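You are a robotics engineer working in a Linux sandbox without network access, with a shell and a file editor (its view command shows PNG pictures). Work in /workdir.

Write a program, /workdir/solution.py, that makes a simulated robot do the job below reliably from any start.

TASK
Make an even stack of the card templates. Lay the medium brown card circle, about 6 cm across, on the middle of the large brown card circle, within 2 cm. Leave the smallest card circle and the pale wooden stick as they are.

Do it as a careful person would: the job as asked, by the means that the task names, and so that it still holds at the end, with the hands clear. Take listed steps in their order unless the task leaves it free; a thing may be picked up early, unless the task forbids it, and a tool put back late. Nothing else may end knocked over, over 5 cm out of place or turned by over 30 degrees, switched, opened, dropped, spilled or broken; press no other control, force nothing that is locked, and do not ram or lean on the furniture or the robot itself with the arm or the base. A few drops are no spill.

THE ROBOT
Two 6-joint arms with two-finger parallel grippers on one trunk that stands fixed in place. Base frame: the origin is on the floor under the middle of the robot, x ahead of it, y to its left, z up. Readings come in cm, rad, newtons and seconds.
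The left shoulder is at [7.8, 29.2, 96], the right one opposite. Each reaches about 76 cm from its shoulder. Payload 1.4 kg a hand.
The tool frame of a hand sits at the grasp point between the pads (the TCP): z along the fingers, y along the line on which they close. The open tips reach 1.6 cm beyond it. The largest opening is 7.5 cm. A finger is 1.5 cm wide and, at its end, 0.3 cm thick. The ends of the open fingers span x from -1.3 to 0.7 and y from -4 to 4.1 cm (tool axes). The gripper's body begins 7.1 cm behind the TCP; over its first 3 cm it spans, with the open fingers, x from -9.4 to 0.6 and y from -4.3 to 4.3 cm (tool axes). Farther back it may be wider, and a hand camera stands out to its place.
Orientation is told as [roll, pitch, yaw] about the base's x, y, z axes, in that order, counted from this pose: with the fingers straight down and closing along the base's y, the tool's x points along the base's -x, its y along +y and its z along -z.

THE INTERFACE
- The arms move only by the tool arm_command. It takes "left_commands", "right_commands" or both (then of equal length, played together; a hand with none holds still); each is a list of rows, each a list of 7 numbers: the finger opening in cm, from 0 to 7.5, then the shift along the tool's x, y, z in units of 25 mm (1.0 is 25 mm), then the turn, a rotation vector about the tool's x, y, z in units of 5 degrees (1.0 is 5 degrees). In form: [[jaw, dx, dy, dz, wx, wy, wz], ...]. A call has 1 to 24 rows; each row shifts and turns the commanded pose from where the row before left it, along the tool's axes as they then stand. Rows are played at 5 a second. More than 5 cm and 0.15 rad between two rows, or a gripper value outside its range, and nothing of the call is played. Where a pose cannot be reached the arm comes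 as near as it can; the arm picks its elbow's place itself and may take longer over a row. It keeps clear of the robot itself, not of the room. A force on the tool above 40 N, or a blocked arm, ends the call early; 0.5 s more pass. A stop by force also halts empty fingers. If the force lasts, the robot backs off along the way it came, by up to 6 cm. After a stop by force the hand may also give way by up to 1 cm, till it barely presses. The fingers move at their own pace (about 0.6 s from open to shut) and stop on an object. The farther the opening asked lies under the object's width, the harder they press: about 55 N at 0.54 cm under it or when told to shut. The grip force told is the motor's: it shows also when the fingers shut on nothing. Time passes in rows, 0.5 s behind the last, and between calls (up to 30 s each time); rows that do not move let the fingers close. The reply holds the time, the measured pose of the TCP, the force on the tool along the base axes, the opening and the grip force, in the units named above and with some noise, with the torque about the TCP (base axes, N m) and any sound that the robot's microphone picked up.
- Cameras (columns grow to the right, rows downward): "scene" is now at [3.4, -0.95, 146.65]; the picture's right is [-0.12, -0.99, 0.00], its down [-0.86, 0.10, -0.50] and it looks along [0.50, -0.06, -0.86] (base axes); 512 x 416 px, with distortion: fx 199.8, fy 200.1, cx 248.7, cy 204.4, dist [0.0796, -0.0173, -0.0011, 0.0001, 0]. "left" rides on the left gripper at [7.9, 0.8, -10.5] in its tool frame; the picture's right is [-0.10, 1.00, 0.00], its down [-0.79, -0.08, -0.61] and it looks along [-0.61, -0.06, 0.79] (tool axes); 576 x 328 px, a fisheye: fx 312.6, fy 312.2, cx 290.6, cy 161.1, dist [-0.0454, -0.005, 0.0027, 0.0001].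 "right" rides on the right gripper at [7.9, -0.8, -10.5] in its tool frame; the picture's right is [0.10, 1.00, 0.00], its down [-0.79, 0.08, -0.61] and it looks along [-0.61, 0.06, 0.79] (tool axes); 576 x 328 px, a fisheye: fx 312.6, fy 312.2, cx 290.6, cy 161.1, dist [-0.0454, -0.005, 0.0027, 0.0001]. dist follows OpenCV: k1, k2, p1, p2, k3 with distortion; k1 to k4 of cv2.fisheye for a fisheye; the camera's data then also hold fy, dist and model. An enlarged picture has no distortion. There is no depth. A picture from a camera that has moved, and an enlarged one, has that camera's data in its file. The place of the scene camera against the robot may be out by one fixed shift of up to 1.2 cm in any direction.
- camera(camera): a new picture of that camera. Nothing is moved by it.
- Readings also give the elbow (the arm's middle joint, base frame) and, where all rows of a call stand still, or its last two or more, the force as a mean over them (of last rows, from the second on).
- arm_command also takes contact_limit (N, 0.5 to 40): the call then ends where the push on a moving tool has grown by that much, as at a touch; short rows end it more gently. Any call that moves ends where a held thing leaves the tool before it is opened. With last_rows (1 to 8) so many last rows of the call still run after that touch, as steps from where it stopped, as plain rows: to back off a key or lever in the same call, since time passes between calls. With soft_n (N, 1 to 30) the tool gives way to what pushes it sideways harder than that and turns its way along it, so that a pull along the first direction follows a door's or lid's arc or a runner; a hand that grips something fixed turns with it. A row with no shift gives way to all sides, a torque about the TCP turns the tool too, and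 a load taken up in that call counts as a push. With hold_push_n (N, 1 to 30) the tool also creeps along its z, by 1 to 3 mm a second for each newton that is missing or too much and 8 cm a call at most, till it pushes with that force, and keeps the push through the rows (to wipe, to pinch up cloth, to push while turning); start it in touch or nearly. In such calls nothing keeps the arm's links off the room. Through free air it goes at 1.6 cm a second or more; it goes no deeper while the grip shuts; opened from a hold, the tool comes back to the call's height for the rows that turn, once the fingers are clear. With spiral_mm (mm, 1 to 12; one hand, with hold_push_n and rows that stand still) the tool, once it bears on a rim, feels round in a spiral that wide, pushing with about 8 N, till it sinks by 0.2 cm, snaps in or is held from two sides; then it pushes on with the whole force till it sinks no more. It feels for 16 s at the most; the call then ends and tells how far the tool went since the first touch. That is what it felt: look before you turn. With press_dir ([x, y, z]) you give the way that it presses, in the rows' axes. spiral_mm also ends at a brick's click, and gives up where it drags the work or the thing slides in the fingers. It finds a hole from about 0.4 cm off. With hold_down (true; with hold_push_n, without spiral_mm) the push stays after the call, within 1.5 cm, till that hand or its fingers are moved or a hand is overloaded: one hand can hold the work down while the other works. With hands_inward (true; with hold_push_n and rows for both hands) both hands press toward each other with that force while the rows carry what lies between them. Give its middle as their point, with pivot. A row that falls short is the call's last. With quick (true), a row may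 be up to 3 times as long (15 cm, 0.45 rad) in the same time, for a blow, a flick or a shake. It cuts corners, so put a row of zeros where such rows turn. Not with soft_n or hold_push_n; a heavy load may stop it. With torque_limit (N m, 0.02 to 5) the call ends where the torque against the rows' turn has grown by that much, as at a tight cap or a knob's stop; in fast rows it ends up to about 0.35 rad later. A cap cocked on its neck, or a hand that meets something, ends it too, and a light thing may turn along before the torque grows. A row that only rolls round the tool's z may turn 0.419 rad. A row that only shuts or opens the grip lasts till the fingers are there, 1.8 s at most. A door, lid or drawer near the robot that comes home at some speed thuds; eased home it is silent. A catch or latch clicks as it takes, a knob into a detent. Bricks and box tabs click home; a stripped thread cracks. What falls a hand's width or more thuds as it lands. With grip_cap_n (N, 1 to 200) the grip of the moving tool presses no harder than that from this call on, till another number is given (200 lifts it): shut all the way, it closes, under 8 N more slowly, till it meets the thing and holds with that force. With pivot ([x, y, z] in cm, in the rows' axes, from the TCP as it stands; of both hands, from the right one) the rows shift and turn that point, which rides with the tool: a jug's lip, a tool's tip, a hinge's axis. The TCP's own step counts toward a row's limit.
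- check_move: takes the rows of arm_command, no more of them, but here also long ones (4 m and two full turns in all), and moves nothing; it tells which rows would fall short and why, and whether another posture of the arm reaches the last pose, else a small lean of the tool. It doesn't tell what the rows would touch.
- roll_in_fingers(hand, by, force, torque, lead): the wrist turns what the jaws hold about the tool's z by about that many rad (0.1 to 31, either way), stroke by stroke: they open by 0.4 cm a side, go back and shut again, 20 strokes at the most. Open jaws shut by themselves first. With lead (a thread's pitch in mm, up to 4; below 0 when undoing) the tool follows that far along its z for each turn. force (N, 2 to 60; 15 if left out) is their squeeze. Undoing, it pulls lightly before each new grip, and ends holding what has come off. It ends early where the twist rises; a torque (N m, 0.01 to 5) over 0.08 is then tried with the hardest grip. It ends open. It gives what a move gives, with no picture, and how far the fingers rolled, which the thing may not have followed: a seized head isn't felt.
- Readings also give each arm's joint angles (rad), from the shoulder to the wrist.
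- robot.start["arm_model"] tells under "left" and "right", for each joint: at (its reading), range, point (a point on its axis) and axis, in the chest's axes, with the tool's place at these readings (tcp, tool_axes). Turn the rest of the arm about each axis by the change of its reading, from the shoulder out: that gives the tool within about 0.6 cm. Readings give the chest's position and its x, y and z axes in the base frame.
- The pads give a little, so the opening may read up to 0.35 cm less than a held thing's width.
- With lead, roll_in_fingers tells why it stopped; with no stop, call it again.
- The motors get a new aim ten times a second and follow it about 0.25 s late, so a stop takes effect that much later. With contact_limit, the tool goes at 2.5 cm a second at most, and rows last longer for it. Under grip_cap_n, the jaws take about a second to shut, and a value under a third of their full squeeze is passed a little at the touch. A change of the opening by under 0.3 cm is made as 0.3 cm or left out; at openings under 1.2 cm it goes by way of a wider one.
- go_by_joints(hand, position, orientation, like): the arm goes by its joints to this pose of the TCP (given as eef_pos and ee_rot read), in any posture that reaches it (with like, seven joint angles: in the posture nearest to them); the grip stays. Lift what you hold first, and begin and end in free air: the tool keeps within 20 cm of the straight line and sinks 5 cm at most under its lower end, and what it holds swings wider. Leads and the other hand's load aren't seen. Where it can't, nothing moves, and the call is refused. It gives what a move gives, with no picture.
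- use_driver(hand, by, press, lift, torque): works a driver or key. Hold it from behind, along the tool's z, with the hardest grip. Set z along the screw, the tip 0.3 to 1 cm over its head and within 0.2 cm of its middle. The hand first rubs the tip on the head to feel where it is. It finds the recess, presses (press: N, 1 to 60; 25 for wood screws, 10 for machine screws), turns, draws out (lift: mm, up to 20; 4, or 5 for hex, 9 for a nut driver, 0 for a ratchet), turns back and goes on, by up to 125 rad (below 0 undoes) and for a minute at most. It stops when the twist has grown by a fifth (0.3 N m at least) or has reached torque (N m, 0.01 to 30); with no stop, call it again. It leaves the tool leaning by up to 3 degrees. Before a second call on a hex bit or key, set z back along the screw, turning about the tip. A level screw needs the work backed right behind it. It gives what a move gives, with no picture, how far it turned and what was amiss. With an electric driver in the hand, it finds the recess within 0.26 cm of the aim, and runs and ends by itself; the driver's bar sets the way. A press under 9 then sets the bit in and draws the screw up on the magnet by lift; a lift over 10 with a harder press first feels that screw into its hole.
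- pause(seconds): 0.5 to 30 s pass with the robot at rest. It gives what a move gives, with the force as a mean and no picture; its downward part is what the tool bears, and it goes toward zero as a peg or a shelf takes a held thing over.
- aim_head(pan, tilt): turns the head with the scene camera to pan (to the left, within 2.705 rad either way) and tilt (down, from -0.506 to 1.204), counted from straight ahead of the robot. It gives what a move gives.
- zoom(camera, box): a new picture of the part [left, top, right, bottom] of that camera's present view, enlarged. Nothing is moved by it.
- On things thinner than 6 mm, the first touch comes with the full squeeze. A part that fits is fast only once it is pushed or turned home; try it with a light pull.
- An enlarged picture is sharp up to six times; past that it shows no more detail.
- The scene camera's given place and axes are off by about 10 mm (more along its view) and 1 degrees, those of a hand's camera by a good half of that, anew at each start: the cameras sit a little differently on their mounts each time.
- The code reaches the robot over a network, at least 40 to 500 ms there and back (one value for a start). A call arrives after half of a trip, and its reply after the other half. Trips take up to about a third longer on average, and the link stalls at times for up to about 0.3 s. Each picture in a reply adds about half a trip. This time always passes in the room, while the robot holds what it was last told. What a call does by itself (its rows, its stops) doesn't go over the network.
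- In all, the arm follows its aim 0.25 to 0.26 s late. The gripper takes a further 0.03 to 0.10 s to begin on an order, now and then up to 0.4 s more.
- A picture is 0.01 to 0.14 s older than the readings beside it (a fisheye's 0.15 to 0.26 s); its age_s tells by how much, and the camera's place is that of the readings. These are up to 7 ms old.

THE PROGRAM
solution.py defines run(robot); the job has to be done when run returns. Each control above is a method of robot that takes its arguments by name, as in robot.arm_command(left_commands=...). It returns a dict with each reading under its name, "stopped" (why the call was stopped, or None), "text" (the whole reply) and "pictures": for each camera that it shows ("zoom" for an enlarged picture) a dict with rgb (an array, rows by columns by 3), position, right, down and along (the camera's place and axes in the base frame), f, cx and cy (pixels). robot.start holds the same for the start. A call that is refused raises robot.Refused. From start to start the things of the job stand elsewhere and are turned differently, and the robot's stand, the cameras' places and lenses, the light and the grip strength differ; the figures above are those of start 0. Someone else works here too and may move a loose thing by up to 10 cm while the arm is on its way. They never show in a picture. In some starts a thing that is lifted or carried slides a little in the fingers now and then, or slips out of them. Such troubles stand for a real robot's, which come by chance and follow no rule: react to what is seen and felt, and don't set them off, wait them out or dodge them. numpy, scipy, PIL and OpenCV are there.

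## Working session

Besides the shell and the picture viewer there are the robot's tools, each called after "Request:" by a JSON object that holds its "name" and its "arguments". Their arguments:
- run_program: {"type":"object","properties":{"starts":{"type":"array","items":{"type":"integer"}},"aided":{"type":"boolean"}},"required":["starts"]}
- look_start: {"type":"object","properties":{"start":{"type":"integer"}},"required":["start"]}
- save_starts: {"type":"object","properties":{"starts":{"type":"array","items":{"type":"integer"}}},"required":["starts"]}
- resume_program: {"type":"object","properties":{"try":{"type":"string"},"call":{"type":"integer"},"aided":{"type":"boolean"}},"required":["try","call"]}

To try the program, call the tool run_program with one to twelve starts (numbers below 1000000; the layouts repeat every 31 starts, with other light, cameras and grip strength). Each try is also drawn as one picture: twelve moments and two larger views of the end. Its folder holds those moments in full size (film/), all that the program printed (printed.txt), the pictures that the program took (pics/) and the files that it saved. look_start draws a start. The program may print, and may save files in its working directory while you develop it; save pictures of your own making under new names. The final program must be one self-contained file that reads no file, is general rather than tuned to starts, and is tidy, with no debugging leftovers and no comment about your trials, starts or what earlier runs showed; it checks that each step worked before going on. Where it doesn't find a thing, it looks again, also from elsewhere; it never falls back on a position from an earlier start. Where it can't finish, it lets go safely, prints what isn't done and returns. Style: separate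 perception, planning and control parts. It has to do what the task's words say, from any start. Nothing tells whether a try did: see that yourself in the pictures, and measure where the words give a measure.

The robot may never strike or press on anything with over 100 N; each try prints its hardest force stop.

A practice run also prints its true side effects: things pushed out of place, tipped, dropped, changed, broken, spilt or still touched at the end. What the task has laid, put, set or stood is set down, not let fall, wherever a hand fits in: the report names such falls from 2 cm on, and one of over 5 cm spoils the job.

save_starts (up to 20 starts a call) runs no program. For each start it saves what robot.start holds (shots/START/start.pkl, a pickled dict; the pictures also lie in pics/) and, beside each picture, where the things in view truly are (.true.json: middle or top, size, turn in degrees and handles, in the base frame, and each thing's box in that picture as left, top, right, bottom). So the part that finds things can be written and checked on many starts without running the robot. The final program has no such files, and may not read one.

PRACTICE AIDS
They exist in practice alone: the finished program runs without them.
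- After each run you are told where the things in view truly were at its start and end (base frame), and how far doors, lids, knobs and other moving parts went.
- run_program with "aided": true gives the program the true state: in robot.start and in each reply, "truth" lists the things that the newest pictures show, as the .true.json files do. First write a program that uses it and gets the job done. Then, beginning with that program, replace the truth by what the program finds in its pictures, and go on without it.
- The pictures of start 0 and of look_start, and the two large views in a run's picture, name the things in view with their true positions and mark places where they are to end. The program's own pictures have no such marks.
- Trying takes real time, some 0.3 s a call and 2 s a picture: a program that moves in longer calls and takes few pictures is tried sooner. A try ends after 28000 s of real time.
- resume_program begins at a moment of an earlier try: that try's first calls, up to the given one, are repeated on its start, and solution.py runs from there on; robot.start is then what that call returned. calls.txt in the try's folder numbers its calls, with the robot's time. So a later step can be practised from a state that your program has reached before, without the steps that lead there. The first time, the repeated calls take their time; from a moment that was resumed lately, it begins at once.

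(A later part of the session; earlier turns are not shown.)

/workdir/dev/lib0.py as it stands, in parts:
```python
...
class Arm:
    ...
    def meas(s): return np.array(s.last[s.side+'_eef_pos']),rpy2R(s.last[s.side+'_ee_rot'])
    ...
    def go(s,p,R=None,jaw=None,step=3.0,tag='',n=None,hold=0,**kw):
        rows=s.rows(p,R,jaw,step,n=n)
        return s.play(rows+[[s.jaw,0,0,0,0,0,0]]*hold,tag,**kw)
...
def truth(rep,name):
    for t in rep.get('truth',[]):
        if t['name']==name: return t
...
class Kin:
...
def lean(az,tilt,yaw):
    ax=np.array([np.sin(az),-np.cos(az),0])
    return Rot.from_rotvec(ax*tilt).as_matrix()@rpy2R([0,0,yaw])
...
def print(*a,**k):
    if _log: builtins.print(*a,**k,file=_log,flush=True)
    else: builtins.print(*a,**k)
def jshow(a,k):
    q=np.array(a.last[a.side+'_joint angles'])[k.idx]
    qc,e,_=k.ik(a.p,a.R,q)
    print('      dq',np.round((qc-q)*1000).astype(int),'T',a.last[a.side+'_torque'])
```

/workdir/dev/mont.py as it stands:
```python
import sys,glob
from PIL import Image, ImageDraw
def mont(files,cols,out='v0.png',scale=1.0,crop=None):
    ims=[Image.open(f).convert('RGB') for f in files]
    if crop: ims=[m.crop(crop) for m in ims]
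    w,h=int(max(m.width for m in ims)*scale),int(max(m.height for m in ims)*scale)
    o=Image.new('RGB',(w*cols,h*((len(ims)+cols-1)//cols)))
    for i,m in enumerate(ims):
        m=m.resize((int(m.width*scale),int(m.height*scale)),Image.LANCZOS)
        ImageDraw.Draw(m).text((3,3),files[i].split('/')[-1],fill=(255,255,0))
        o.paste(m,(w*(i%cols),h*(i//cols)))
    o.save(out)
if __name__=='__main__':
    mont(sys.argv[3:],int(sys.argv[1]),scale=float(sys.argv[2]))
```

```bash
cd /workdir; d=$(ls -d runs/* | tail -1); ls $d; cat $d/log.txt | sed 's/ w 0.0 gf.*//' | sed -z 's/\n      dq/ dq/g'
```

```text
calls.txt
film
film.png
log.txt
pics
printed.txt
solution.py
left t 2.3 cmd [ 30.  32. 100.] pos [29.96, 31.88, 99.67] rot [0.014, 0.019, 0.0] F [0.1, -1.4, -2.8] w 7.5 gf 0.1 stop 
above t 4.3 cmd [46.7 -4.8 84. ] pos [46.53, -5.28, 84.36] rot [-0.003, -0.264, 0.542] F [-8.7, -5.4, 0.1]
above t 6.0 cmd [46.7 -4.8 79. ] pos [47.04, -4.85, 79.73] rot [-0.003, -0.276, 0.543] F [1.3, 0.2, 1.9] dq [ 2 14  3 -3 -5 -4] T [0.0, 0.05, -0.04]
down t 7.3 cmd [46.7 -4.8 78.6] pos [47.02, -4.86, 79.27] rot [-0.004, -0.274, 0.543] F [1.0, 0.3, 0.9] dq [ 2 12  4 -3 -5 -4] T [-0.04, 0.0, -0.02]
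down t 8.7 cmd [46.7 -4.8 78.2] pos [47.0, -4.87, 78.93] rot [-0.004, -0.276, 0.543] F [0.2, -1.1, 1.7] dq [ 2 15  0 -2 -5 -4] T [-0.05, 0.03, 0.0]
down t 10.1 cmd [46.7 -4.8 77.8] pos [46.97, -4.87, 78.36] rot [-0.003, -0.27, 0.543] F [-1.3, -1.3, 1.1] dq [ 2 10  4 -4 -5 -4] T [-0.04, 0.04, -0.03]
down t 11.5 cmd [46.7 -4.8 77.4] pos [47.0, -4.84, 78.07] rot [-0.003, -0.27, 0.545] F [-0.7, -0.7, 1.3] dq [ 2 12  9 -8 -5 -4] T [-0.01, 0.07, -0.05]
down t 12.8 cmd [46.7 -4.8 77. ] pos [47.13, -4.7, 77.77] rot [-0.003, -0.277, 0.545] F [0.1, 0.0, 1.9] dq [ 1 10 12 -7 -5 -4] T [-0.02, 0.05, 0.0]
down t 14.2 cmd [46.7 -4.8 76.6] pos [47.09, -4.75, 77.3] rot [-0.003, -0.275, 0.545] F [-0.6, -1.0, 2.0] dq [ 1 12  5 -3 -5 -4] T [0.01, 0.01, -0.04]
down t 15.6 cmd [46.7 -4.8 76.2] pos [47.1, -4.75, 77.28] rot [-0.003, -0.275, 0.545] F [1.2, 0.5, 3.7] dq [  2  19   9 -14  -5  -4] T [-0.05, 0.1, -0.01]
down t 17.0 cmd [46.7 -4.8 75.8] pos [47.11, -4.76, 77.23] rot [-0.003, -0.277, 0.545] F [1.7, 0.9, 5.6] dq [  2  27  11 -22  -5  -4] T [-0.09, 0.12, -0.05]
down t 18.4 cmd [46.7 -4.8 75.4] pos [47.11, -4.74, 77.2] rot [-0.003, -0.277, 0.545] F [-1.0, -0.5, 6.5] dq [  1  33  11 -31  -5  -4] T [-0.06, 0.15, -0.03]
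down t 19.8 cmd [46.7 -4.8 75. ] pos [47.12, -4.74, 77.18] rot [-0.003, -0.277, 0.545] F [-1.0, -0.7, 7.0] dq [  2  41  14 -39  -5  -4] T [-0.07, 0.18, -0.03]
down t 21.1 cmd [46.7 -4.8 74.6] pos [47.12, -4.71, 77.15] rot [-0.003, -0.279, 0.545] F [-3.2, -2.7, 8.5] dq [  1  49  16 -48  -7  -4] T [-0.08, 0.2, -0.01]
    medium [45.6, -5.6, 75.3] 75.4 [75.3, 75.3, 75.3, 75.3] 1.0    large  [33.0, -15.0, 75.3] 75.3 [75.3, 75.3, 75.3, 75.3] 1.0
slide t 23.4 cmd [46.06 -5.28 74.6 ] pos [47.15, -4.77, 77.17] rot [-0.004, -0.302, 0.545] F [3.1, 1.3, 10.3] dq [  1  41  32 -33  -7  -6] T [-0.14, 0.18, -0.04]
    medium [45.6, -5.6, 75.3] 75.4 [75.3, 75.4, 75.3, 75.3] 1.0    large  [33.0, -15.0, 75.3] 75.3 [75.3, 75.3, 75.3, 75.3] 1.0
slide t 25.5 cmd [45.42 -5.76 74.6 ] pos [47.08, -4.82, 77.2] rot [-0.003, -0.331, 0.545] F [3.8, 2.0, 8.6] dq [ 0 39 33 -4 -7 -5] T [-0.09, 0.14, 0.01]
    medium [45.6, -5.6, 75.3] 75.4 [75.3, 75.4, 75.3, 75.3] 1.0    large  [33.0, -15.0, 75.3] 75.3 [75.3, 75.3, 75.3, 75.3] 1.0
slide t 27.7 cmd [44.78 -6.24 74.6 ] pos [47.03, -4.87, 77.22] rot [-0.004, -0.359, 0.544] F [2.8, 2.4, 6.8] dq [-2 38 32 27 -8 -7] T [-0.08, 0.1, -0.04]
    medium [45.6, -5.6, 75.3] 75.4 [75.3, 75.3, 75.3, 75.3] 1.0    large  [33.0, -15.0, 75.3] 75.3 [75.3, 75.3, 75.3, 75.3] 1.0
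slide t 29.9 cmd [44.14 -6.71 74.6 ] pos [47.0, -4.96, 77.25] rot [-0.003, -0.388, 0.545] F [4.2, 2.6, 7.3] dq [-2 37 34 55 -8 -8] T [-0.03, 0.01, -0.03]
    medium [45.6, -5.6, 75.3] 75.4 [75.3, 75.3, 75.3, 75.3] 1.0    large  [33.0, -15.0, 75.3] 75.3 [75.3, 75.3, 75.3, 75.3] 1.0
slide t 32.1 cmd [43.49 -7.19 74.6 ] pos [46.88, -5.05, 77.28] rot [-0.003, -0.412, 0.545] F [4.3, 3.0, 6.3] dq [-3 34 37 81 -9 -8] T [0.01, -0.04, -0.04]
    medium [45.6, -5.6, 75.3] 75.4 [75.3, 75.3, 75.3, 75.3] 1.0    large  [33.0, -15.0, 75.3] 75.3 [75.3, 75.3, 75.3, 75.3] 1.0
slide t 34.2 cmd [42.85 -7.67 74.6 ] pos [46.62, -5.25, 77.26] rot [-0.005, -0.429, 0.546] F [4.5, 2.9, 4.9] dq [-5 30 40 98 -7 -9] T [0.07, -0.06, -0.06]
    medium [45.4, -5.8, 75.3] 75.3 [75.3, 75.3, 75.3, 75.3] 1.0    large  [33.0, -15.0, 75.3] 75.3 [75.3, 75.3, 75.3, 75.3] 1.0
slide t 36.3 cmd [42.21 -8.15 74.6 ] pos [46.01, -5.66, 77.28] rot [-0.005, -0.431, 0.548] F [4.2, 3.8, 5.7] dq [ -5  31  39  99  -7 -10] T [0.0, -0.05, -0.08]
    medium [44.8, -6.2, 75.3] 75.3 [75.3, 75.3, 75.3, 75.3] 1.0    large  [33.0, -15.0, 75.3] 75.3 [75.3, 75.3, 75.3, 75.3] 1.0
slide t 38.5 cmd [41.57 -8.62 74.6 ] pos [45.43, -6.04, 77.26] rot [-0.005, -0.434, 0.548] F [4.0, 3.2, 4.4] dq [ -7  32  38 103  -8 -10] T [0.03, -0.08, -0.06]
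    medium [44.2, -6.5, 75.3] 75.3 [75.3, 75.3, 75.3, 75.3] 1.0    large  [33.0, -15.0, 75.3] 75.3 [75.3, 75.3, 75.3, 75.3] 1.0
slide t 40.7 cmd [40.93 -9.1  74.6 ] pos [44.79, -6.45, 77.24] rot [-0.007, -0.438, 0.55] F [4.8, 3.7, 5.2] dq [ -9  34  36 107  -8 -10] T [0.04, -0.07, -0.04]
    medium [43.6, -6.9, 75.3] 75.3 [75.3, 75.3, 75.3, 75.3] 1.0    large  [33.0, -15.0, 75.3] 75.3 [75.3, 75.3, 75.3, 75.3] 1.0
slide t 42.9 cmd [40.29 -9.58 74.6 ] pos [44.19, -6.85, 77.26] rot [-0.007, -0.44, 0.55] F [4.0, 3.6, 5.4] dq [-11  33  37 110  -9 -11] T [0.01, -0.1, -0.06]
    medium [43.0, -7.3, 75.3] 75.3 [75.3, 75.3, 75.3, 75.3] 1.0    large  [33.0, -15.0, 75.3] 75.3 [75.3, 75.3, 75.3, 75.3] 1.0
slide t 45.1 cmd [ 39.64 -10.06  74.6 ] pos [43.55, -7.36, 77.25] rot [-0.005, -0.444, 0.55] F [3.1, 4.1, 5.6] dq [-10  38  30 115  -8 -11] T [0.04, -0.1, -0.06]
    medium [42.4, -7.8, 75.3] 75.4 [75.3, 75.3, 75.3, 75.3] 1.0    large  [33.0, -15.0, 75.3] 75.3 [75.3, 75.3, 75.3, 75.3] 1.0
slide t 47.3 cmd [ 39.   -10.54  74.6 ] pos [42.95, -7.76, 77.26] rot [-0.003, -0.441, 0.552] F [4.1, 3.9, 5.9] dq [-10  35  37 108  -5 -11] T [-0.05, -0.13, -0.06]
    medium [41.8, -8.3, 75.3] 75.3 [75.3, 75.3, 75.3, 75.3] 1.0    large  [32.9, -15.1, 75.3] 75.3 [75.3, 75.3, 75.3, 75.3] 1.0
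slide t 49.5 cmd [ 38.36 -11.01  74.6 ] pos [42.54, -8.1, 77.24] rot [-0.002, -0.457, 0.55] F [3.3, 4.4, 5.3] dq [ -8  36  32 127  -2 -10] T [0.05, -0.13, -0.06]
    medium [41.5, -8.7, 75.3] 75.3 [75.3, 75.3, 75.3, 75.3] 1.0    large  [32.6, -15.4, 75.3] 75.3 [75.3, 75.3, 75.3, 75.3] 1.0
slide t 51.7 cmd [ 37.72 -11.49  74.6 ] pos [42.39, -8.22, 77.28] rot [-0.002, -0.475, 0.552] F [6.2, 4.7, 4.2] dq [-11  31  38 145  -2 -13] T [-0.01, -0.05, -0.06]
    medium [41.5, -8.7, 75.3] 75.3 [75.3, 75.3, 75.3, 75.3] 1.0    large  [32.6, -15.4, 75.3] 75.3 [75.3, 75.3, 75.3, 75.3] 1.0
back t 54.0 cmd [ 38.36 -11.01  74.6 ] pos [42.12, -8.39, 77.24] rot [-0.002, -0.445, 0.552] F [0.4, 0.5, 4.7] dq [ -8  43  20 118  -2 -10] T [0.11, -0.1, -0.02]
back t 55.8 cmd [ 39.   -10.54  74.6 ] pos [42.23, -8.31, 77.24] rot [0.0, -0.42, 0.552] F [-1.4, -0.3, 7.5] dq [-6 49 16 95 -1 -8] T [0.0, -0.02, -0.01]
back t 57.6 cmd [ 39.64 -10.06  74.6 ] pos [42.34, -8.19, 77.22] rot [0.0, -0.395, 0.552] F [-2.4, -1.3, 8.0] dq [-4 51 17 64 -1 -6] T [0.03, 0.0, -0.02]
back t 59.4 cmd [40.29 -9.58 74.6 ] pos [42.42, -8.12, 77.2] rot [0.0, -0.368, 0.551] F [-2.9, -0.6, 9.3] dq [-2 54 14 39  0 -4] T [0.0, 0.07, 0.03]
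back t 61.1 cmd [40.93 -9.1  74.6 ] pos [42.47, -7.99, 77.15] rot [0.0, -0.341, 0.553] F [-3.3, -1.9, 11.0] dq [-4 56 12 11  1 -2] T [-0.05, 0.06, -0.01]
    medium [41.5, -8.7, 75.3] 75.4 [75.3, 75.4, 75.3, 75.3] 1.0    large  [32.6, -15.4, 75.3] 75.3 [75.3, 75.3, 75.3, 75.3] 1.0
up t 63.2 cmd [40.93 -9.1  84.6 ] pos [40.66, -9.13, 83.98] rot [0.0, -0.252, 0.553] F [1.5, 0.2, -3.3] dq [ -2 -11 -10   9   1  -2] T [0.07, -0.05, 0.06]
    medium [40.4, -9.3, 75.3] 75.3 [75.3, 75.3, 75.3, 75.3] 1.0    large  [31.5, -16.1, 75.3] 75.3 [75.3, 75.3, 75.3, 75.3] 1.0
```

```bash
cd /workdir; cat > dev/e1.py <<'EOF'
def tfull(r):
    t=truth(r,'medium card circle'); print('   M',t['centre'],t['top_z'],t['own_corners'])
def run(robot):
    a=Arm(robot,'right'); k=Kin(robot.start,'right')
    m=np.array(truth(robot.start,'medium card circle')['centre'])
    L=np.array(truth(robot.start,'large card circle')['centre'])
    l=Arm(robot,'left')
    l.go([30,32,100],tag='left')
    az=np.arctan2(m[1]+30,m[0]-6)
    R=lean(az,np.radians(20),az)
    d=L-m; d[2]=0; d/=np.linalg.norm(d)
    n=np.array([-d[1],d[0],0])
    for off in [0.3,1.2,1.9]:
        p=m-off*d-0.6*n
        a.go([p[0],p[1],84],R,jaw=0,tag='above')
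        a.go([p[0],p[1],79],tag='above',hold=2)
        for z in [75.5,73,70]:
            a.go([p[0],p[1],z],step=0.8,tag='down',hold=2); jshow(a,k)
            r=robot.zoom(camera='right',box=[230,70,400,190]); tfull(r)
        a.go([p[0],p[1],80],step=0.8,tag='up')
        r=robot.camera(camera='right'); tfull(r)
        m=np.array(truth(r,'medium card circle')['centre'])
EOF
cat dev/lib0.py dev/e1.py > solution.py
cat > dev/lg.sh <<'EOF'
d=$(ls -d /workdir/runs/* | tail -1); echo $d; cat $d/log.txt | sed 's/ w [0-9.]* gf [-0-9.]* stop//' | sed -z 's/\n      dq/ dq/g' | sed 's/ T \[.*//'
EOF
```

```text
(no output)
```

Request:
{"name": "run_program", "arguments": {"starts": [1], "aided": true}}

```text
start 1: the program ran to its end; ended at 45 s after 31 calls; force stops 0; side effects: none; picture: runs/005_start1/film.png
truly, at the start (base frame, cm): medium card circle middle [45.5, -5.7, 75.3], its own corners [[43.3, -3.5, 75.3], [43.3, -7.8, 75.3], [47.6, -7.8, 75.3], [47.7, -3.5, 75.3]], 100% lying open; large card circle middle [33.0, -15.0, 75.3], its own corners [[27.3, -9.3, 75.3], [27.3, -20.7, 75.3], [38.7, -20.7, 75.3], [38.7, -9.3, 75.3]], 100% lying open; wooden stuffing stick middle [54.2, -9.8, 75.9], turned 89.0 degrees; small card circle middle [49.6, -11.1, 75.3], its own corners [[48.2, -9.7, 75.3], [48.2, -12.5, 75.3], [50.9, -12.5, 75.3], [50.9, -9.7, 75.3]], 100% lying open; lilac felt sheet middle [31.4, 6.4, 75.4], its own corners [[21.8, 17.4, 75.3], [19.7, -4.2, 75.1], [40.6, -6.7, 75.4], [39.8, 19.8, 75.4]], 100% lying open; pink felt sheet middle [32.2, 17.8, 75.4], its own corners [[20.7, 26.0, 75.1], [19.6, 12.8, 75.1], [39.0, 5.4, 75.5], [42.0, 32.1, 75.2]], 100% lying open; metal ruler middle [36.1, -28.3, 75.1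], turned 14.0 degrees; cutting mat middle [39.6, 0.6, 75.1], turned -90.0 degrees; short pencil middle [44.5, 4.5, 75.7], turned -78.0 degrees; purple felt offcut middle [50.6, 12.2, 75.5], its own corners [[47.3, 22.8, 75.4], [45.4, 2.1, 75.4], [57.5, -1.3, 75.4], [50.2, 25.2, 75.3]], 100% lying open; small white felt dot middle [36.5, -38.5, 75.1], its own corners [[35.1, -37.1, 75.1], [35.1, -39.9, 75.1], [37.9, -39.9, 75.1], [37.9, -37.1, 75.1]], 100% lying open; pink felt circle middle [30.0, -37.5, 75.1], its own corners [[27.9, -35.4, 75.1], [27.9, -39.6, 75.1], [32.1, -39.6, 75.1], [32.1, -35.4, 75.1]], 100% lying open; drawing compass middle [55.1, 14.9, 75.7], turned -90.0 degrees; doll leg middle [47.4, 29.6, 77.1], turned to -0.0 degrees (shut -12.0, open 85.0); pink felt circle middle [22.8, -38.0, 75.1], its own corners [[20.7, -35.9, 75.1], [20.7, -40.1, 75.1], [24.9, -40.1, 75.1], [24.9, -35.9, 75.1]], 100% lying open; blue felt offcut middle [37.1, 36.1, 75.1], its own corners [[27.6, 31.6, 75.1], [25.5, 26.8, 75.1], [43.6, 28.7, 75.1], [44.7, 54.1, 75.1]], 100% lying open
truly, at the end (base frame, cm): medium card circle middle [45.8, -6.1, 75.4], its own corners [[43.0, -4.9, 75.3], [44.6, -8.9, 75.3], [48.6, -7.3, 75.4], [47.0, -3.3, 75.4]], 100% lying open; large card circle middle [33.1, -15.0, 75.3], its own corners [[27.3, -9.2, 75.3], [27.3, -20.7, 75.3], [38.8, -20.7, 75.3], [38.8, -9.2, 75.3]], 100% lying open; wooden stuffing stick middle [54.2, -9.7, 75.9], turned 90.0 degrees; small card circle middle [49.6, -11.1, 75.3], its own corners [[48.3, -9.7, 75.3], [48.3, -12.4, 75.3], [51.0, -12.4, 75.3], [51.0, -9.7, 75.3]], 100% lying open; cutting mat middle [39.7, 0.7, 75.1], turned -90.0 degrees; short pencil middle [44.5, 4.5, 75.7], turned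 -78.0 degrees; purple felt offcut middle [50.6, 12.2, 75.5], its own corners [[47.3, 22.8, 75.4], [45.4, 2.1, 75.4], [57.5, -1.3, 75.4], [50.2, 25.2, 75.3]], 100% lying open; lilac felt sheet middle [31.4, 6.4, 75.4], its own corners [[21.8, 17.4, 75.3], [19.7, -4.2, 75.1], [40.6, -6.7, 75.4], [39.8, 19.8, 75.4]], 100% lying open; drawing compass middle [55.2, 14.9, 75.7], turned -90.0 degrees; brass pattern weight middle [66.0, 1.9, 75.4], turned -76.0 degrees; glass chess rook middle [66.0, 8.4, 77.5], turned -90.0 degrees; metal ruler middle [36.1, -28.3, 75.1], turned 14.0 degrees; blue felt offcut middle [37.1, 36.1, 75.1], its own corners [[27.7, 31.6, 75.1], [25.5, 26.8, 75.1], [43.6, 28.7, 75.1], [44.7, 54.1, 75.1]], 100% lying open; doll ear middle [49.5, 48.9, 97.4], turned to 0.3 degrees (shut -60.0, open 60.0); framed magnet board middle [70.5, 7.9, 81.4], turned -90.0 degrees; pink felt sheet middle [32.2, 17.8, 75.4], its own corners [[20.8, 26.0, 75.1], [19.6, 12.8, 75.1], [39.0, 5.4, 75.5], [42.0, 32.1, 75.2]], 100% lying open
truly, parts that move: doll leg turns from -12 (shut) to 85 (open) degrees: -0 at the start, -0 to -0 on the way, -0 at the end; doll ear turns from -60 (shut) to 60 (open) degrees: 0.1 at the start, 0.1 to 0.3 on the way, 0.3 at the end; near doll arm turns from -40 (shut) to 170 (open) degrees: 0 at the start, 0 to 0 on the way, 0 at the end
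```

```bash
cd /workdir; bash dev/lg.sh; d=$(ls -d runs/* | tail -1); python3 dev/mont.py 3 0.6 $d/pics/*zoom*.png; cat $(ls $d/pics/*zoom*.json | head -1); python3 -c "
from PIL import Image; import glob
print(Image.open(sorted(glob.glob('$d/pics/*zoom*.png'))[0]).size)"
```

```text
/workdir/runs/005_start1
left t 2.3 cmd [ 30.  32. 100.] pos [29.96, 31.88, 99.67] rot [0.014, 0.019, 0.0] F [0.1, -1.4, -2.8] 
above t 4.1 cmd [45.38 -5.04 84.  ] pos [45.39, -5.71, 84.44] rot [-0.002, -0.344, 0.542] F [-7.4, -4.8, 0.3] 
above t 5.7 cmd [45.38 -5.04 79.  ] pos [45.83, -5.19, 79.79] rot [-0.002, -0.359, 0.545] F [0.8, 0.0, 2.0] 
down t 7.8 cmd [45.38 -5.04 75.5 ] pos [45.86, -5.03, 77.31] rot [-0.002, -0.36, 0.546] F [1.5, 0.4, 6.8]  dq [  6  31  21 -41  -3   1]
   M [45.5, -5.7, 75.3] 75.4 [[43.4, -3.5, 75.3], [43.4, -7.8, 75.4], [47.7, -7.8, 75.3], [47.7, -3.5, 75.3]]
down t 10.4 cmd [45.38 -5.04 73.  ] pos [45.92, -5.0, 77.08] rot [-0.004, -0.363, 0.548] F [-7.3, -5.0, 17.8]  dq [  4  84  29 -99  -5  -1]
   M [45.6, -5.6, 75.3] 75.4 [[43.4, -3.5, 75.4], [43.4, -7.8, 75.4], [47.8, -7.8, 75.4], [47.8, -3.5, 75.4]]
down t 12.7 cmd [45.38 -5.04 70.  ] pos [46.1, -4.85, 76.81] rot [-0.01, -0.361, 0.549] F [-11.7, -7.6, 31.6]  dq [   2  145   41 -174  -12   -1]
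   M [45.8, -5.5, 75.4] 75.4 [[43.6, -3.4, 75.4], [43.7, -7.7, 75.4], [48.0, -7.6, 75.4], [47.9, -3.3, 75.4]]
up t 16.5 cmd [45.38 -5.04 80.  ] pos [45.12, -5.51, 78.99] rot [-0.007, -0.328, 0.55] F [0.9, 0.4, -1.9] 
   M [45.4, -5.7, 75.3] 75.4 [[43.1, -3.7, 75.3], [43.5, -8.0, 75.3], [47.8, -7.7, 75.4], [47.4, -3.4, 75.4]]
above t 18.2 cmd [46.  -4.5 84. ] pos [45.85, -4.93, 83.0] rot [-0.007, -0.328, 0.552] F [-1.7, -2.3, -3.3] 
above t 19.7 cmd [46.  -4.5 79. ] pos [46.27, -4.52, 79.6] rot [-0.005, -0.365, 0.552] F [0.7, -0.1, 2.2] 
down t 21.9 cmd [46.  -4.5 75.5] pos [46.28, -4.51, 77.28] rot [-0.005, -0.361, 0.55] F [-2.4, -2.3, 6.8]  dq [  1  38   6 -32  -7  -1]
   M [45.5, -5.7, 75.4] 75.4 [[43.2, -3.7, 75.4], [43.5, -8.0, 75.4], [47.8, -7.7, 75.4], [47.5, -3.4, 75.3]]
down t 24.2 cmd [46.  -4.5 73. ] pos [46.39, -4.48, 77.1] rot [-0.007, -0.363, 0.55] F [-8.4, -5.4, 17.3]  dq [  1  87  19 -92  -7  -1]
   M [45.6, -5.6, 75.4] 75.4 [[43.2, -3.7, 75.4], [43.6, -8.0, 75.4], [47.9, -7.6, 75.4], [47.5, -3.3, 75.4]]
down t 26.7 cmd [46.  -4.5 70. ] pos [46.63, -4.29, 76.84] rot [-0.009, -0.363, 0.552] F [-11.2, -6.9, 29.4]  dq [   1  143   38 -169  -11   -1]
   M [45.9, -5.5, 75.4] 75.5 [[43.4, -3.7, 75.4], [44.1, -8.0, 75.5], [48.3, -7.3, 75.4], [47.7, -3.1, 75.4]]
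up t 30.5 cmd [46.  -4.5 80. ] pos [45.67, -4.9, 78.91] rot [-0.009, -0.33, 0.552] F [0.0, -0.4, -3.1] 
   M [45.7, -5.6, 75.4] 75.4 [[43.3, -3.7, 75.3], [43.9, -8.0, 75.3], [48.1, -7.5, 75.4], [47.6, -3.2, 75.4]]
above t 32.0 cmd [46.87 -3.98 84.  ] pos [46.66, -4.38, 82.97] rot [-0.008, -0.331, 0.552] F [-5.7, -2.9, -2.2] 
above t 33.6 cmd [46.87 -3.98 79.  ] pos [47.28, -3.99, 79.71] rot [-0.007, -0.367, 0.55] F [-0.6, 0.6, 1.9] 
down t 35.8 cmd [46.87 -3.98 75.5 ] pos [47.27, -3.97, 77.29] rot [-0.007, -0.367, 0.55] F [-1.9, -2.2, 6.7]  dq [  3  36   7 -28  -7   1]
   M [45.7, -5.6, 75.4] 75.4 [[43.3, -3.7, 75.4], [43.9, -8.0, 75.4], [48.2, -7.4, 75.4], [47.6, -3.2, 75.3]]
down t 38.3 cmd [46.87 -3.98 73.  ] pos [47.28, -3.89, 77.1] rot [-0.007, -0.368, 0.55] F [-6.6, -4.3, 16.8]  dq [  1  87  16 -82  -7  -1]
   M [45.8, -5.5, 75.4] 75.5 [[43.4, -3.7, 75.4], [44.0, -8.0, 75.5], [48.2, -7.4, 75.4], [47.6, -3.1, 75.3]]
down t 40.7 cmd [46.87 -3.98 70.  ] pos [47.62, -3.68, 76.85] rot [-0.009, -0.373, 0.552] F [-11.2, -6.7, 28.4]  dq [   1  143   33 -151   -9   -1]
   M [46.3, -5.5, 75.4] 75.5 [[43.6, -4.0, 75.4], [44.8, -8.2, 75.5], [48.9, -7.1, 75.4], [47.8, -2.9, 75.4]]
up t 44.5 cmd [46.87 -3.98 80.  ] pos [46.44, -4.45, 78.89] rot [-0.009, -0.33, 0.552] F [-0.3, -0.6, -2.4] 
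   M [45.8, -6.1, 75.4] 75.4 [[43.0, -4.9, 75.3], [44.6, -8.9, 75.3], [48.6, -7.3, 75.4], [47.0, -3.3, 75.4]]
{"position": [36.84, -11.51, 84.32], "right": [-0.5932, 0.8043, -0.036], "down": [0.4049, 0.3367, 0.8501], "along": [0.6958, 0.4897, -0.5254], "f": 986.4, "cx": 200.3, "cy": 396.2, "age_s": 0.193}(576, 576)
```

View /workdir/v0.png

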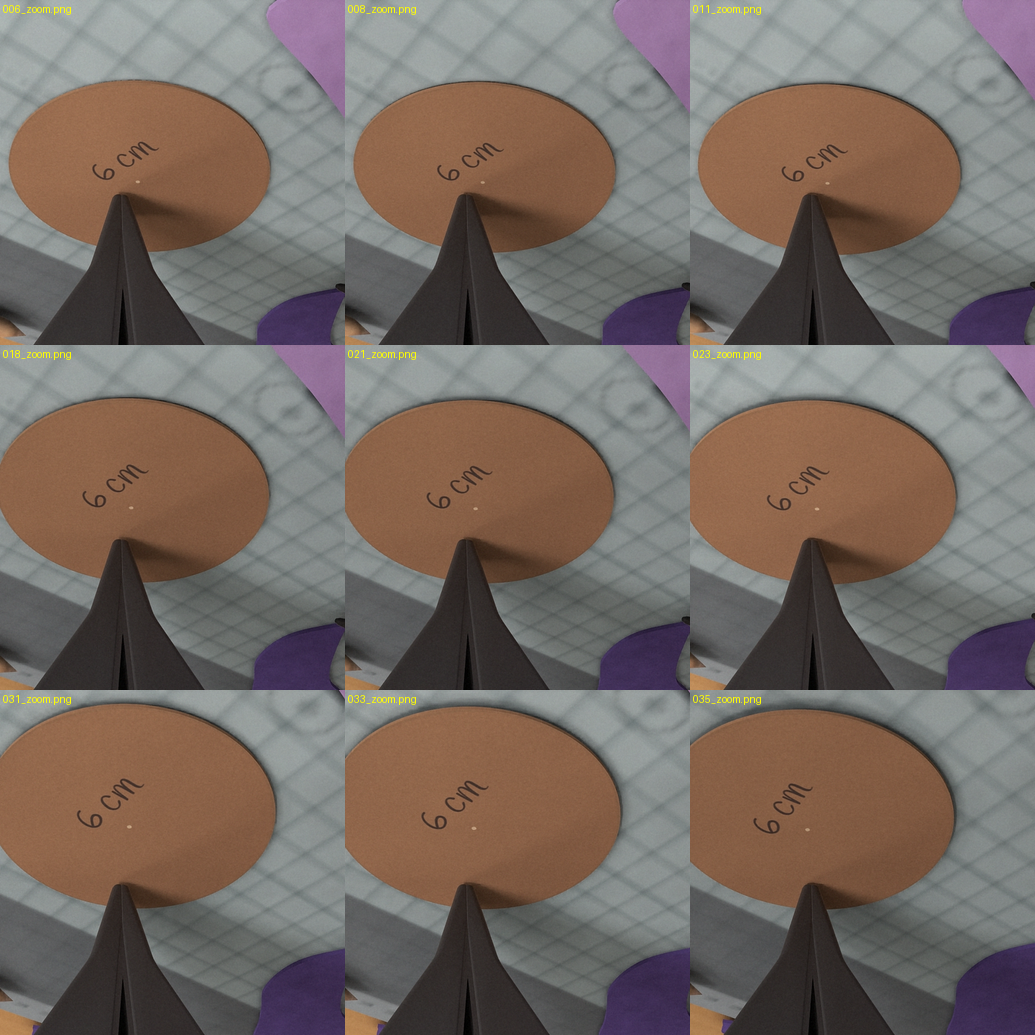

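```bash
cd /workdir; cat > dev/e1.py <<'EOF'
def tf(r):
    t=truth(r,'medium card circle'); u=truth(r,'large card circle')
    if t and u:
        print('   M',t['centre'],t['top_z'],[c[2] for c in t['own_corners']],'L',u['centre'],u['top_z'],'dist',np.round(np.linalg.norm(np.subtract(t['centre'],u['centre'])),2))
    else: print('   M',t and t['centre'],'L',u and u['centre'])
def run(robot):
    a=Arm(robot,'right'); k=Kin(robot.start,'right')
    m=np.array(truth(robot.start,'medium card circle')['centre'])
    L=np.array(truth(robot.start,'large card circle')['centre'])
    l=Arm(robot,'left')
    l.go([30,32,100],tag='left')
    az=np.arctan2(m[1]+30,m[0]-6)
    R=lean(az,np.radians(8),az)
    d=L-m; d[2]=0; d/=np.linalg.norm(d)
    n=np.array([-d[1],d[0],0])
    p=m-2.6*d-0.6*n
    a.go([p[0],p[1],84],R,jaw=0,tag='above')
    a.go([p[0],p[1],79],tag='above',hold=2)
    a.go([p[0],p[1],73.6],step=0.8,tag='down',hold=2); jshow(a,k)
    r=robot.zoom(camera='right',box=[200,10,400,210]); tf(r)
    for i in range(12):
        a.go(a.p+d*(4 if i==0 else 1.5),step=0.4,tag='slide',hold=2); jshow(a,k)
        r=robot.zoom(camera='right',box=[200,10,400,210]); tf(r)
    p=a.meas()[0]
    a.go([p[0],p[1],a.p[2]+2],step=0.8,tag='relax',hold=2)
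    a.go([p[0],p[1],84],step=0.8,tag='up')
    r=robot.camera(camera='right'); tf(r)
EOF
cat dev/lib0.py dev/e1.py > solution.py
```

```text
(no output)
```

Request:
{"name": "run_program", "arguments": {"starts": [1], "aided": true}}

```text
start 1: the program ran to its end; ended at 46 s after 32 calls; force stops 0; side effects: none; picture: runs/006_start1/film.png
truly, at the start (base frame, cm): medium card circle middle [45.5, -5.7, 75.3], its own corners [[43.3, -3.5, 75.3], [43.3, -7.8, 75.3], [47.6, -7.8, 75.3], [47.7, -3.5, 75.3]], 100% lying open; large card circle middle [33.0, -15.0, 75.3], its own corners [[27.3, -9.3, 75.3], [27.3, -20.7, 75.3], [38.7, -20.7, 75.3], [38.7, -9.3, 75.3]], 100% lying open; wooden stuffing stick middle [54.2, -9.8, 75.9], turned 89.0 degrees; small card circle middle [49.6, -11.1, 75.3], its own corners [[48.2, -9.7, 75.3], [48.2, -12.5, 75.3], [50.9, -12.5, 75.3], [50.9, -9.7, 75.3]], 100% lying open; lilac felt sheet middle [31.4, 6.4, 75.4], its own corners [[21.8, 17.4, 75.3], [19.7, -4.2, 75.1], [40.6, -6.7, 75.4], [39.8, 19.8, 75.4]], 100% lying open; pink felt sheet middle [32.2, 17.8, 75.4], its own corners [[20.7, 26.0, 75.1], [19.6, 12.8, 75.1], [39.0, 5.4, 75.5], [42.0, 32.1, 75.2]], 100% lying open; metal ruler middle [36.1, -28.3, 75.1], turned 14.0 degrees; cutting mat middle [39.6, 0.6, 75.1], turned -90.0 degrees; short pencil middle [44.5, 4.5, 75.7], turned -78.0 degrees; purple felt offcut middle [50.6, 12.2, 75.5], its own corners [[47.3, 22.8, 75.4], [45.4, 2.1, 75.4], [57.5, -1.3, 75.4], [50.2, 25.2, 75.3]], 100% lying open; small white felt dot middle [36.5, -38.5, 75.1], its own corners [[35.1, -37.1, 75.1], [35.1, -39.9, 75.1], [37.9, -39.9, 75.1], [37.9, -37.1, 75.1]], 100% lying open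; pink felt circle middle [30.0, -37.5, 75.1], its own corners [[27.9, -35.4, 75.1], [27.9, -39.6, 75.1], [32.1, -39.6, 75.1], [32.1, -35.4, 75.1]], 100% lying open; drawing compass middle [55.1, 14.9, 75.7], turned -90.0 degrees; doll leg middle [47.4, 29.6, 77.1], turned to -0.0 degrees (shut -12.0, open 85.0); pink felt circle middle [22.8, -38.0, 75.1], its own corners [[20.7, -35.9, 75.1], [20.7, -40.1, 75.1], [24.9, -40.1, 75.1], [24.9, -35.9, 75.1]], 100% lying open; blue felt offcut middle [37.1, 36.1, 75.1], its own corners [[27.6, 31.6, 75.1], [25.5, 26.8, 75.1], [43.6, 28.7, 75.1], [44.7, 54.1, 75.1]], 100% lying open
truly, at the end (base frame, cm): medium card circle middle [36.1, -12.7, 75.4], its own corners [[34.1, -10.4, 75.4], [33.8, -14.7, 75.4], [38.1, -15.0, 75.4], [38.4, -10.7, 75.4]], 100% lying open; large card circle middle [29.8, -17.2, 75.3], its own corners [[24.0, -11.6, 75.3], [24.2, -23.1, 75.3], [35.6, -22.8, 75.3], [35.4, -11.4, 75.3]], 100% lying open; wooden stuffing stick middle [54.2, -9.8, 75.9], turned 89.0 degrees; small card circle middle [49.5, -11.1, 75.3], its own corners [[48.1, -9.8, 75.3], [48.1, -12.5, 75.3], [50.9, -12.5, 75.3], [50.9, -9.8, 75.3]], 100% lying open; cutting mat middle [39.6, 0.6, 75.1], turned -90.0 degrees; metal ruler middle [36.1, -28.3, 75.1], turned 14.0 degrees; short pencil middle [44.5, 4.5, 75.7], turned -78.0 degrees; lilac felt sheet middle [31.4, 6.4, 75.4], its own corners [[21.8, 17.4, 75.3], [19.7, -4.2, 75.1], [40.5, -6.8, 75.5], [39.8, 19.7, 75.4]], 100% lying open; blue felt offcut middle [37.1, 36.1, 75.1], its own corners [[27.6, 31.6, 75.1], [25.5, 26.8, 75.1], [43.6, 28.7, 75.1], [44.7, 54.1, 75.1]], 100% lying open; doll ear middle [49.5, 48.9, 97.3], turned to 0.6 degrees (shut -60.0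, open 60.0); near doll arm middle [46.5, 44.5, 81.7], turned to 0.0 degrees (shut -40.0, open 170.0); small white felt dot middle [36.5, -38.5, 75.1], its own corners [[35.1, -37.1, 75.1], [35.1, -39.9, 75.1], [37.9, -39.9, 75.1], [37.9, -37.1, 75.1]], 100% lying open; pink felt circle middle [30.0, -37.5, 75.1], its own corners [[27.9, -35.4, 75.1], [27.9, -39.6, 75.1], [32.1, -39.6, 75.1], [32.1, -35.4, 75.1]], 100% lying open; purple felt offcut middle [50.6, 12.2, 75.5], its own corners [[47.3, 22.8, 75.4], [45.4, 2.1, 75.4], [57.5, -1.3, 75.4], [50.2, 25.2, 75.3]], 100% lying open; pink felt sheet middle [32.2, 17.8, 75.4], its own corners [[20.7, 26.0, 75.1], [19.6, 12.8, 75.1], [39.0, 5.4, 75.5], [42.0, 32.1, 75.2]], 100% lying open; rolled felt strip middle [35.7, 46.9, 76.3], its own corners [[37.3, 46.2, 77.4], [36.4, 45.6, 75.2], [34.5, 48.0, 75.4], [35.3, 48.6, 77.5]], 30% lying open
truly, parts that move: doll leg turns from -12 (shut) to 85 (open) degrees: -0 at the start, -0 to -0 on the way, -0 at the end; doll ear turns from -60 (shut) to 60 (open) degrees: 0.1 at the start, 0.1 to 0.6 on the way, 0.6 at the end; near doll arm turns from -40 (shut) to 170 (open) degrees: 0 at the start, 0 to 0 on the way, 0 at the end
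```

```bash
cd /workdir; bash dev/lg.sh; d=$(ls -d runs/* | tail -1); python3 dev/mont.py 4 0.5 $(ls $d/pics/*zoom*.png | head -12)
```

```text
/workdir/runs/006_start1
left t 2.3 cmd [ 30.  32. 100.] pos [29.96, 31.88, 99.67] rot [0.014, 0.019, 0.0] F [0.1, -1.4, -2.8] 
above t 4.4 cmd [47.23 -3.67 84.  ] pos [47.37, -3.93, 84.38] rot [0.002, -0.15, 0.539] F [1.0, 0.6, 0.5] 
above t 6.0 cmd [47.23 -3.67 79.  ] pos [47.51, -3.66, 79.72] rot [0.002, -0.154, 0.541] F [1.2, 0.1, 1.7] 
down t 8.6 cmd [47.23 -3.67 73.6 ] pos [47.58, -3.59, 76.98] rot [-0.002, -0.155, 0.543] F [0.7, 0.8, 9.8]  dq [  3  59  25 -69  -3  -7]
   M [45.5, -5.7, 75.3] 75.4 [75.3, 75.4, 75.4, 75.3] L [33.0, -15.0, 75.3] 75.3 dist 15.58
slide t 12.2 cmd [44.02 -6.05 73.6 ] pos [47.35, -3.92, 77.11] rot [0.002, -0.285, 0.543] F [4.4, 3.0, 10.6]  dq [-2 51 52 44 -4 -9]
   M [45.5, -5.7, 75.3] 75.4 [75.3, 75.4, 75.4, 75.3] L [33.0, -15.0, 75.3] 75.3 dist 15.58
slide t 14.6 cmd [42.82 -6.95 73.6 ] pos [47.12, -4.1, 77.12] rot [0.002, -0.332, 0.543] F [4.6, 3.4, 9.3]  dq [ -3  48  53  88  -4 -12]
   M [45.5, -5.7, 75.3] 75.4 [75.3, 75.4, 75.4, 75.3] L [33.0, -15.0, 75.3] 75.3 dist 15.58
slide t 16.9 cmd [41.61 -7.85 73.6 ] pos [46.52, -4.58, 77.16] rot [0.0, -0.363, 0.544] F [5.6, 4.3, 8.4]  dq [ -4  52  50 123  -5  -9]
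   M [44.9, -6.0, 75.3] 75.4 [75.3, 75.4, 75.4, 75.3] L [33.0, -15.0, 75.3] 75.3 dist 14.92
slide t 19.4 cmd [40.41 -8.74 73.6 ] pos [45.65, -5.18, 77.15] rot [0.0, -0.375, 0.548] F [4.3, 3.6, 9.0]  dq [ -6  48  54 130  -5 -10]
   M [44.1, -6.6, 75.3] 75.4 [75.3, 75.4, 75.4, 75.3] L [33.0, -15.0, 75.3] 75.3 dist 13.92
slide t 21.8 cmd [39.2  -9.64 73.6 ] pos [44.48, -6.06, 77.13] rot [0.002, -0.379, 0.546] F [4.6, 3.8, 7.6]  dq [ -7  55  50 134  -2 -10]
   M [42.9, -7.5, 75.3] 75.4 [75.3, 75.4, 75.4, 75.3] L [33.0, -15.0, 75.3] 75.3 dist 12.42
slide t 24.2 cmd [ 38.   -10.53  73.6 ] pos [43.58, -6.71, 77.12] rot [0.001, -0.387, 0.548] F [4.4, 4.8, 8.7]  dq [ -8  51  57 138  -3 -12]
   M [42.0, -8.1, 75.3] 75.4 [75.3, 75.4, 75.4, 75.3] L [33.0, -15.0, 75.3] 75.3 dist 11.34
slide t 26.6 cmd [ 36.8  -11.43  73.6 ] pos [42.62, -7.45, 77.12] rot [0.0, -0.396, 0.548] F [5.0, 3.2, 9.4]  dq [ -9  52  60 146  -3 -11]
   M [41.1, -8.8, 75.3] 75.4 [75.3, 75.4, 75.4, 75.3] L [32.2, -15.6, 75.3] 75.3 dist 11.2
slide t 29.0 cmd [ 35.59 -12.32  73.6 ] pos [42.47, -7.57, 77.16] rot [0.003, -0.445, 0.548] F [5.2, 5.6, 7.2]  dq [-11  46  62 197   2 -14]
   M [41.1, -8.9, 75.3] 75.4 [75.3, 75.4, 75.4, 75.3] L [32.2, -15.6, 75.3] 75.3 dist 11.14
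slide t 31.3 cmd [ 34.39 -13.22  73.6 ] pos [41.0, -8.7, 77.12] rot [0.004, -0.431, 0.548] F [4.4, 4.2, 9.8]  dq [-10  52  60 179   2 -14]
   M [39.8, -9.8, 75.3] 75.4 [75.4, 75.4, 75.4, 75.3] L [30.9, -16.5, 75.3] 75.3 dist 11.14
slide t 33.8 cmd [ 33.19 -14.11  73.6 ] pos [39.95, -9.53, 77.09] rot [0.002, -0.433, 0.549] F [4.5, 4.3, 10.8]  dq [-11  53  64 177   2 -14]
   M [38.8, -10.6, 75.3] 75.4 [75.4, 75.4, 75.4, 75.3] L [29.9, -17.2, 75.3] 75.3 dist 11.08
slide t 36.2 cmd [ 31.98 -15.01  73.6 ] pos [38.82, -10.42, 77.01] rot [0.002, -0.436, 0.55] F [4.6, 4.5, 11.5]  dq [-11  54  62 180   3 -14]
   M [37.8, -11.4, 75.4] 75.4 [75.4, 75.4, 75.4, 75.3] L [29.8, -17.2, 75.3] 75.3 dist 9.88
slide t 38.6 cmd [ 30.78 -15.9   73.6 ] pos [37.76, -11.27, 76.99] rot [0.002, -0.442, 0.552] F [4.2, 4.6, 11.2]  dq [-11  57  63 183   6 -15]
   M [36.8, -12.2, 75.4] 75.5 [75.4, 75.5, 75.4, 75.3] L [29.8, -17.2, 75.3] 75.3 dist 8.6
relax t 42.4 cmd [ 37.76 -11.27  75.6 ] pos [38.55, -10.64, 77.03] rot [0.007, -0.18, 0.55] F [-5.1, -4.1, 8.5] 
up t 45.4 cmd [ 37.76 -11.27  84.  ] pos [37.47, -11.23, 83.32] rot [0.005, -0.122, 0.55] F [-0.1, -1.2, -1.9] 
   M [36.1, -12.7, 75.4] 75.4 [75.4, 75.4, 75.4, 75.4] L [29.8, -17.2, 75.3] 75.3 dist 7.74
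```

View /workdir/v0.png

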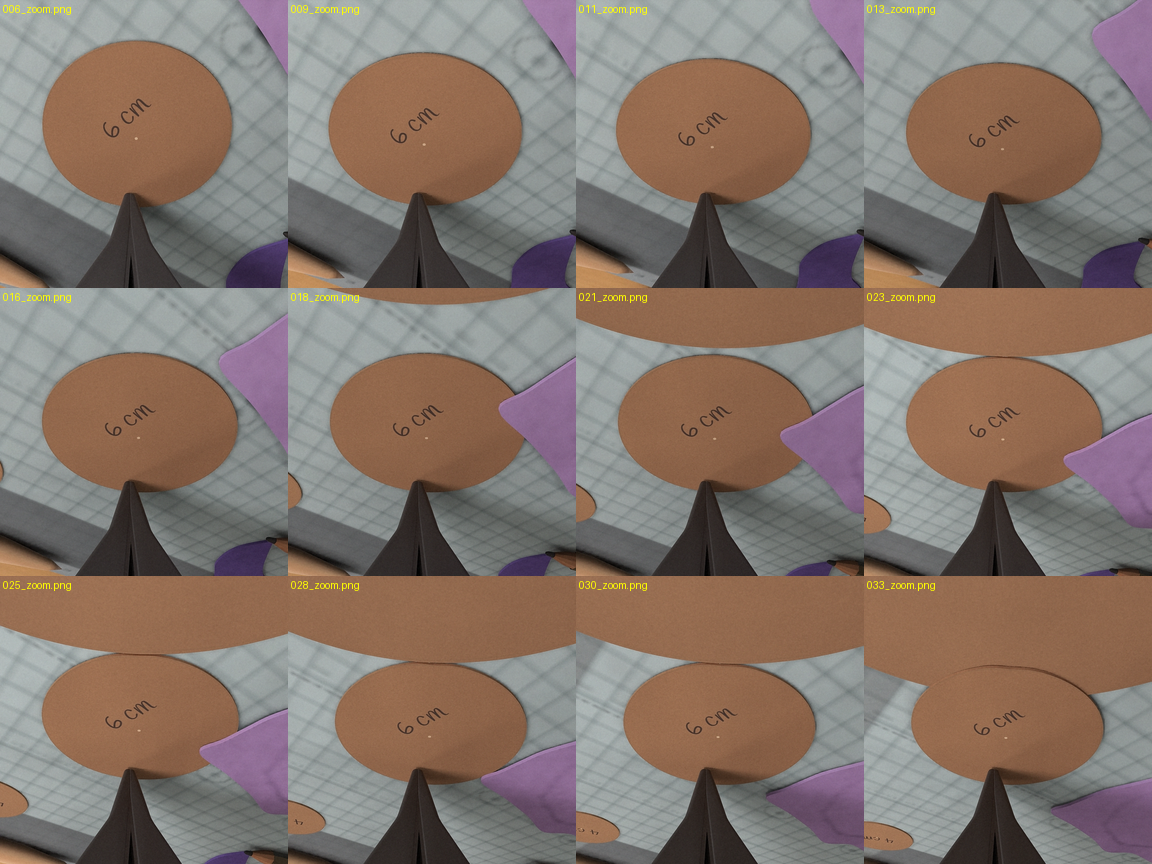

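```bash
cd /workdir; cat >> dev/lib0.py <<'EOF'
def tf(r):
    t=truth(r,'medium card circle'); u=truth(r,'large card circle')
    ang=lambda t: int(np.degrees(np.arctan2(*(np.subtract(t['own_corners'][2],t['own_corners'][1])[1::-1]))))
    if t and u:
        print('   M',t['centre'],t['top_z'],ang(t),'L',u['centre'],u['top_z'],ang(u),'dist',np.round(np.linalg.norm(np.subtract(t['centre'],u['centre'])),2))
    else: print('   M',t and t['centre'],'L',u and u['centre'])
EOF
cat > dev/e1.py <<'EOF'
def run(robot):
    a=Arm(robot,'right'); k=Kin(robot.start,'right')
    m=np.array(truth(robot.start,'medium card circle')['centre'])
    L=np.array(truth(robot.start,'large card circle')['centre'])
    l=Arm(robot,'left'); kl=Kin(robot.start,'left')
    az=np.arctan2(m[1]+30,m[0]-6)
    R=lean(az,np.radians(10),az)
    d=L-m; d[2]=0; d/=np.linalg.norm(d)
    n=np.array([-d[1],d[0],0])
    p=m-2.2*d-0.6*n
    a.go([p[0],p[1],84],R,jaw=0,tag='above')
    h=L-5*n+3*d
    azl=np.arctan2(h[1]-30,h[0]-6)
    Rl=lean(azl,np.radians(28),azl)
    l.go([h[0],h[1]+8,88],Rl,jaw=0,tag='Labove')
    l.go([h[0],h[1],81],tag='Labove',hold=2)
    l.go([h[0],h[1],75],step=0.8,tag='Ldown',hold=2); jshow(l,kl)
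    tf(robot.camera(camera='left'))
    a.go([p[0],p[1],79],tag='above',hold=2)
    a.go([p[0],p[1],74.6],step=0.8,tag='down',hold=2); jshow(a,k)
    r=robot.camera(camera='right'); tf(r)
    for i in range(11):
        a.go(a.p+d*(7.5 if i==0 else 1.2 if i<7 else 2),step=0.4,tag='slide',hold=2); jshow(a,k)
        r=robot.camera(camera='right'); tf(r)
    robot.camera(camera='left');robot.zoom(camera='scene',box=[180,120,380,320])
    p=a.meas()[0]
    a.go([p[0],p[1],a.p[2]+2.5],step=0.8,tag='relax',hold=2)
    a.go([p[0],p[1],84],step=0.8,tag='up')
    r=robot.camera(camera='right'); tf(r)
    l.go([h[0],h[1],84],step=0.8,tag='Lup')
    r=robot.camera(camera='right'); tf(r)
EOF
cat dev/lib0.py dev/e1.py > solution.py
```

```text
(no output)
```

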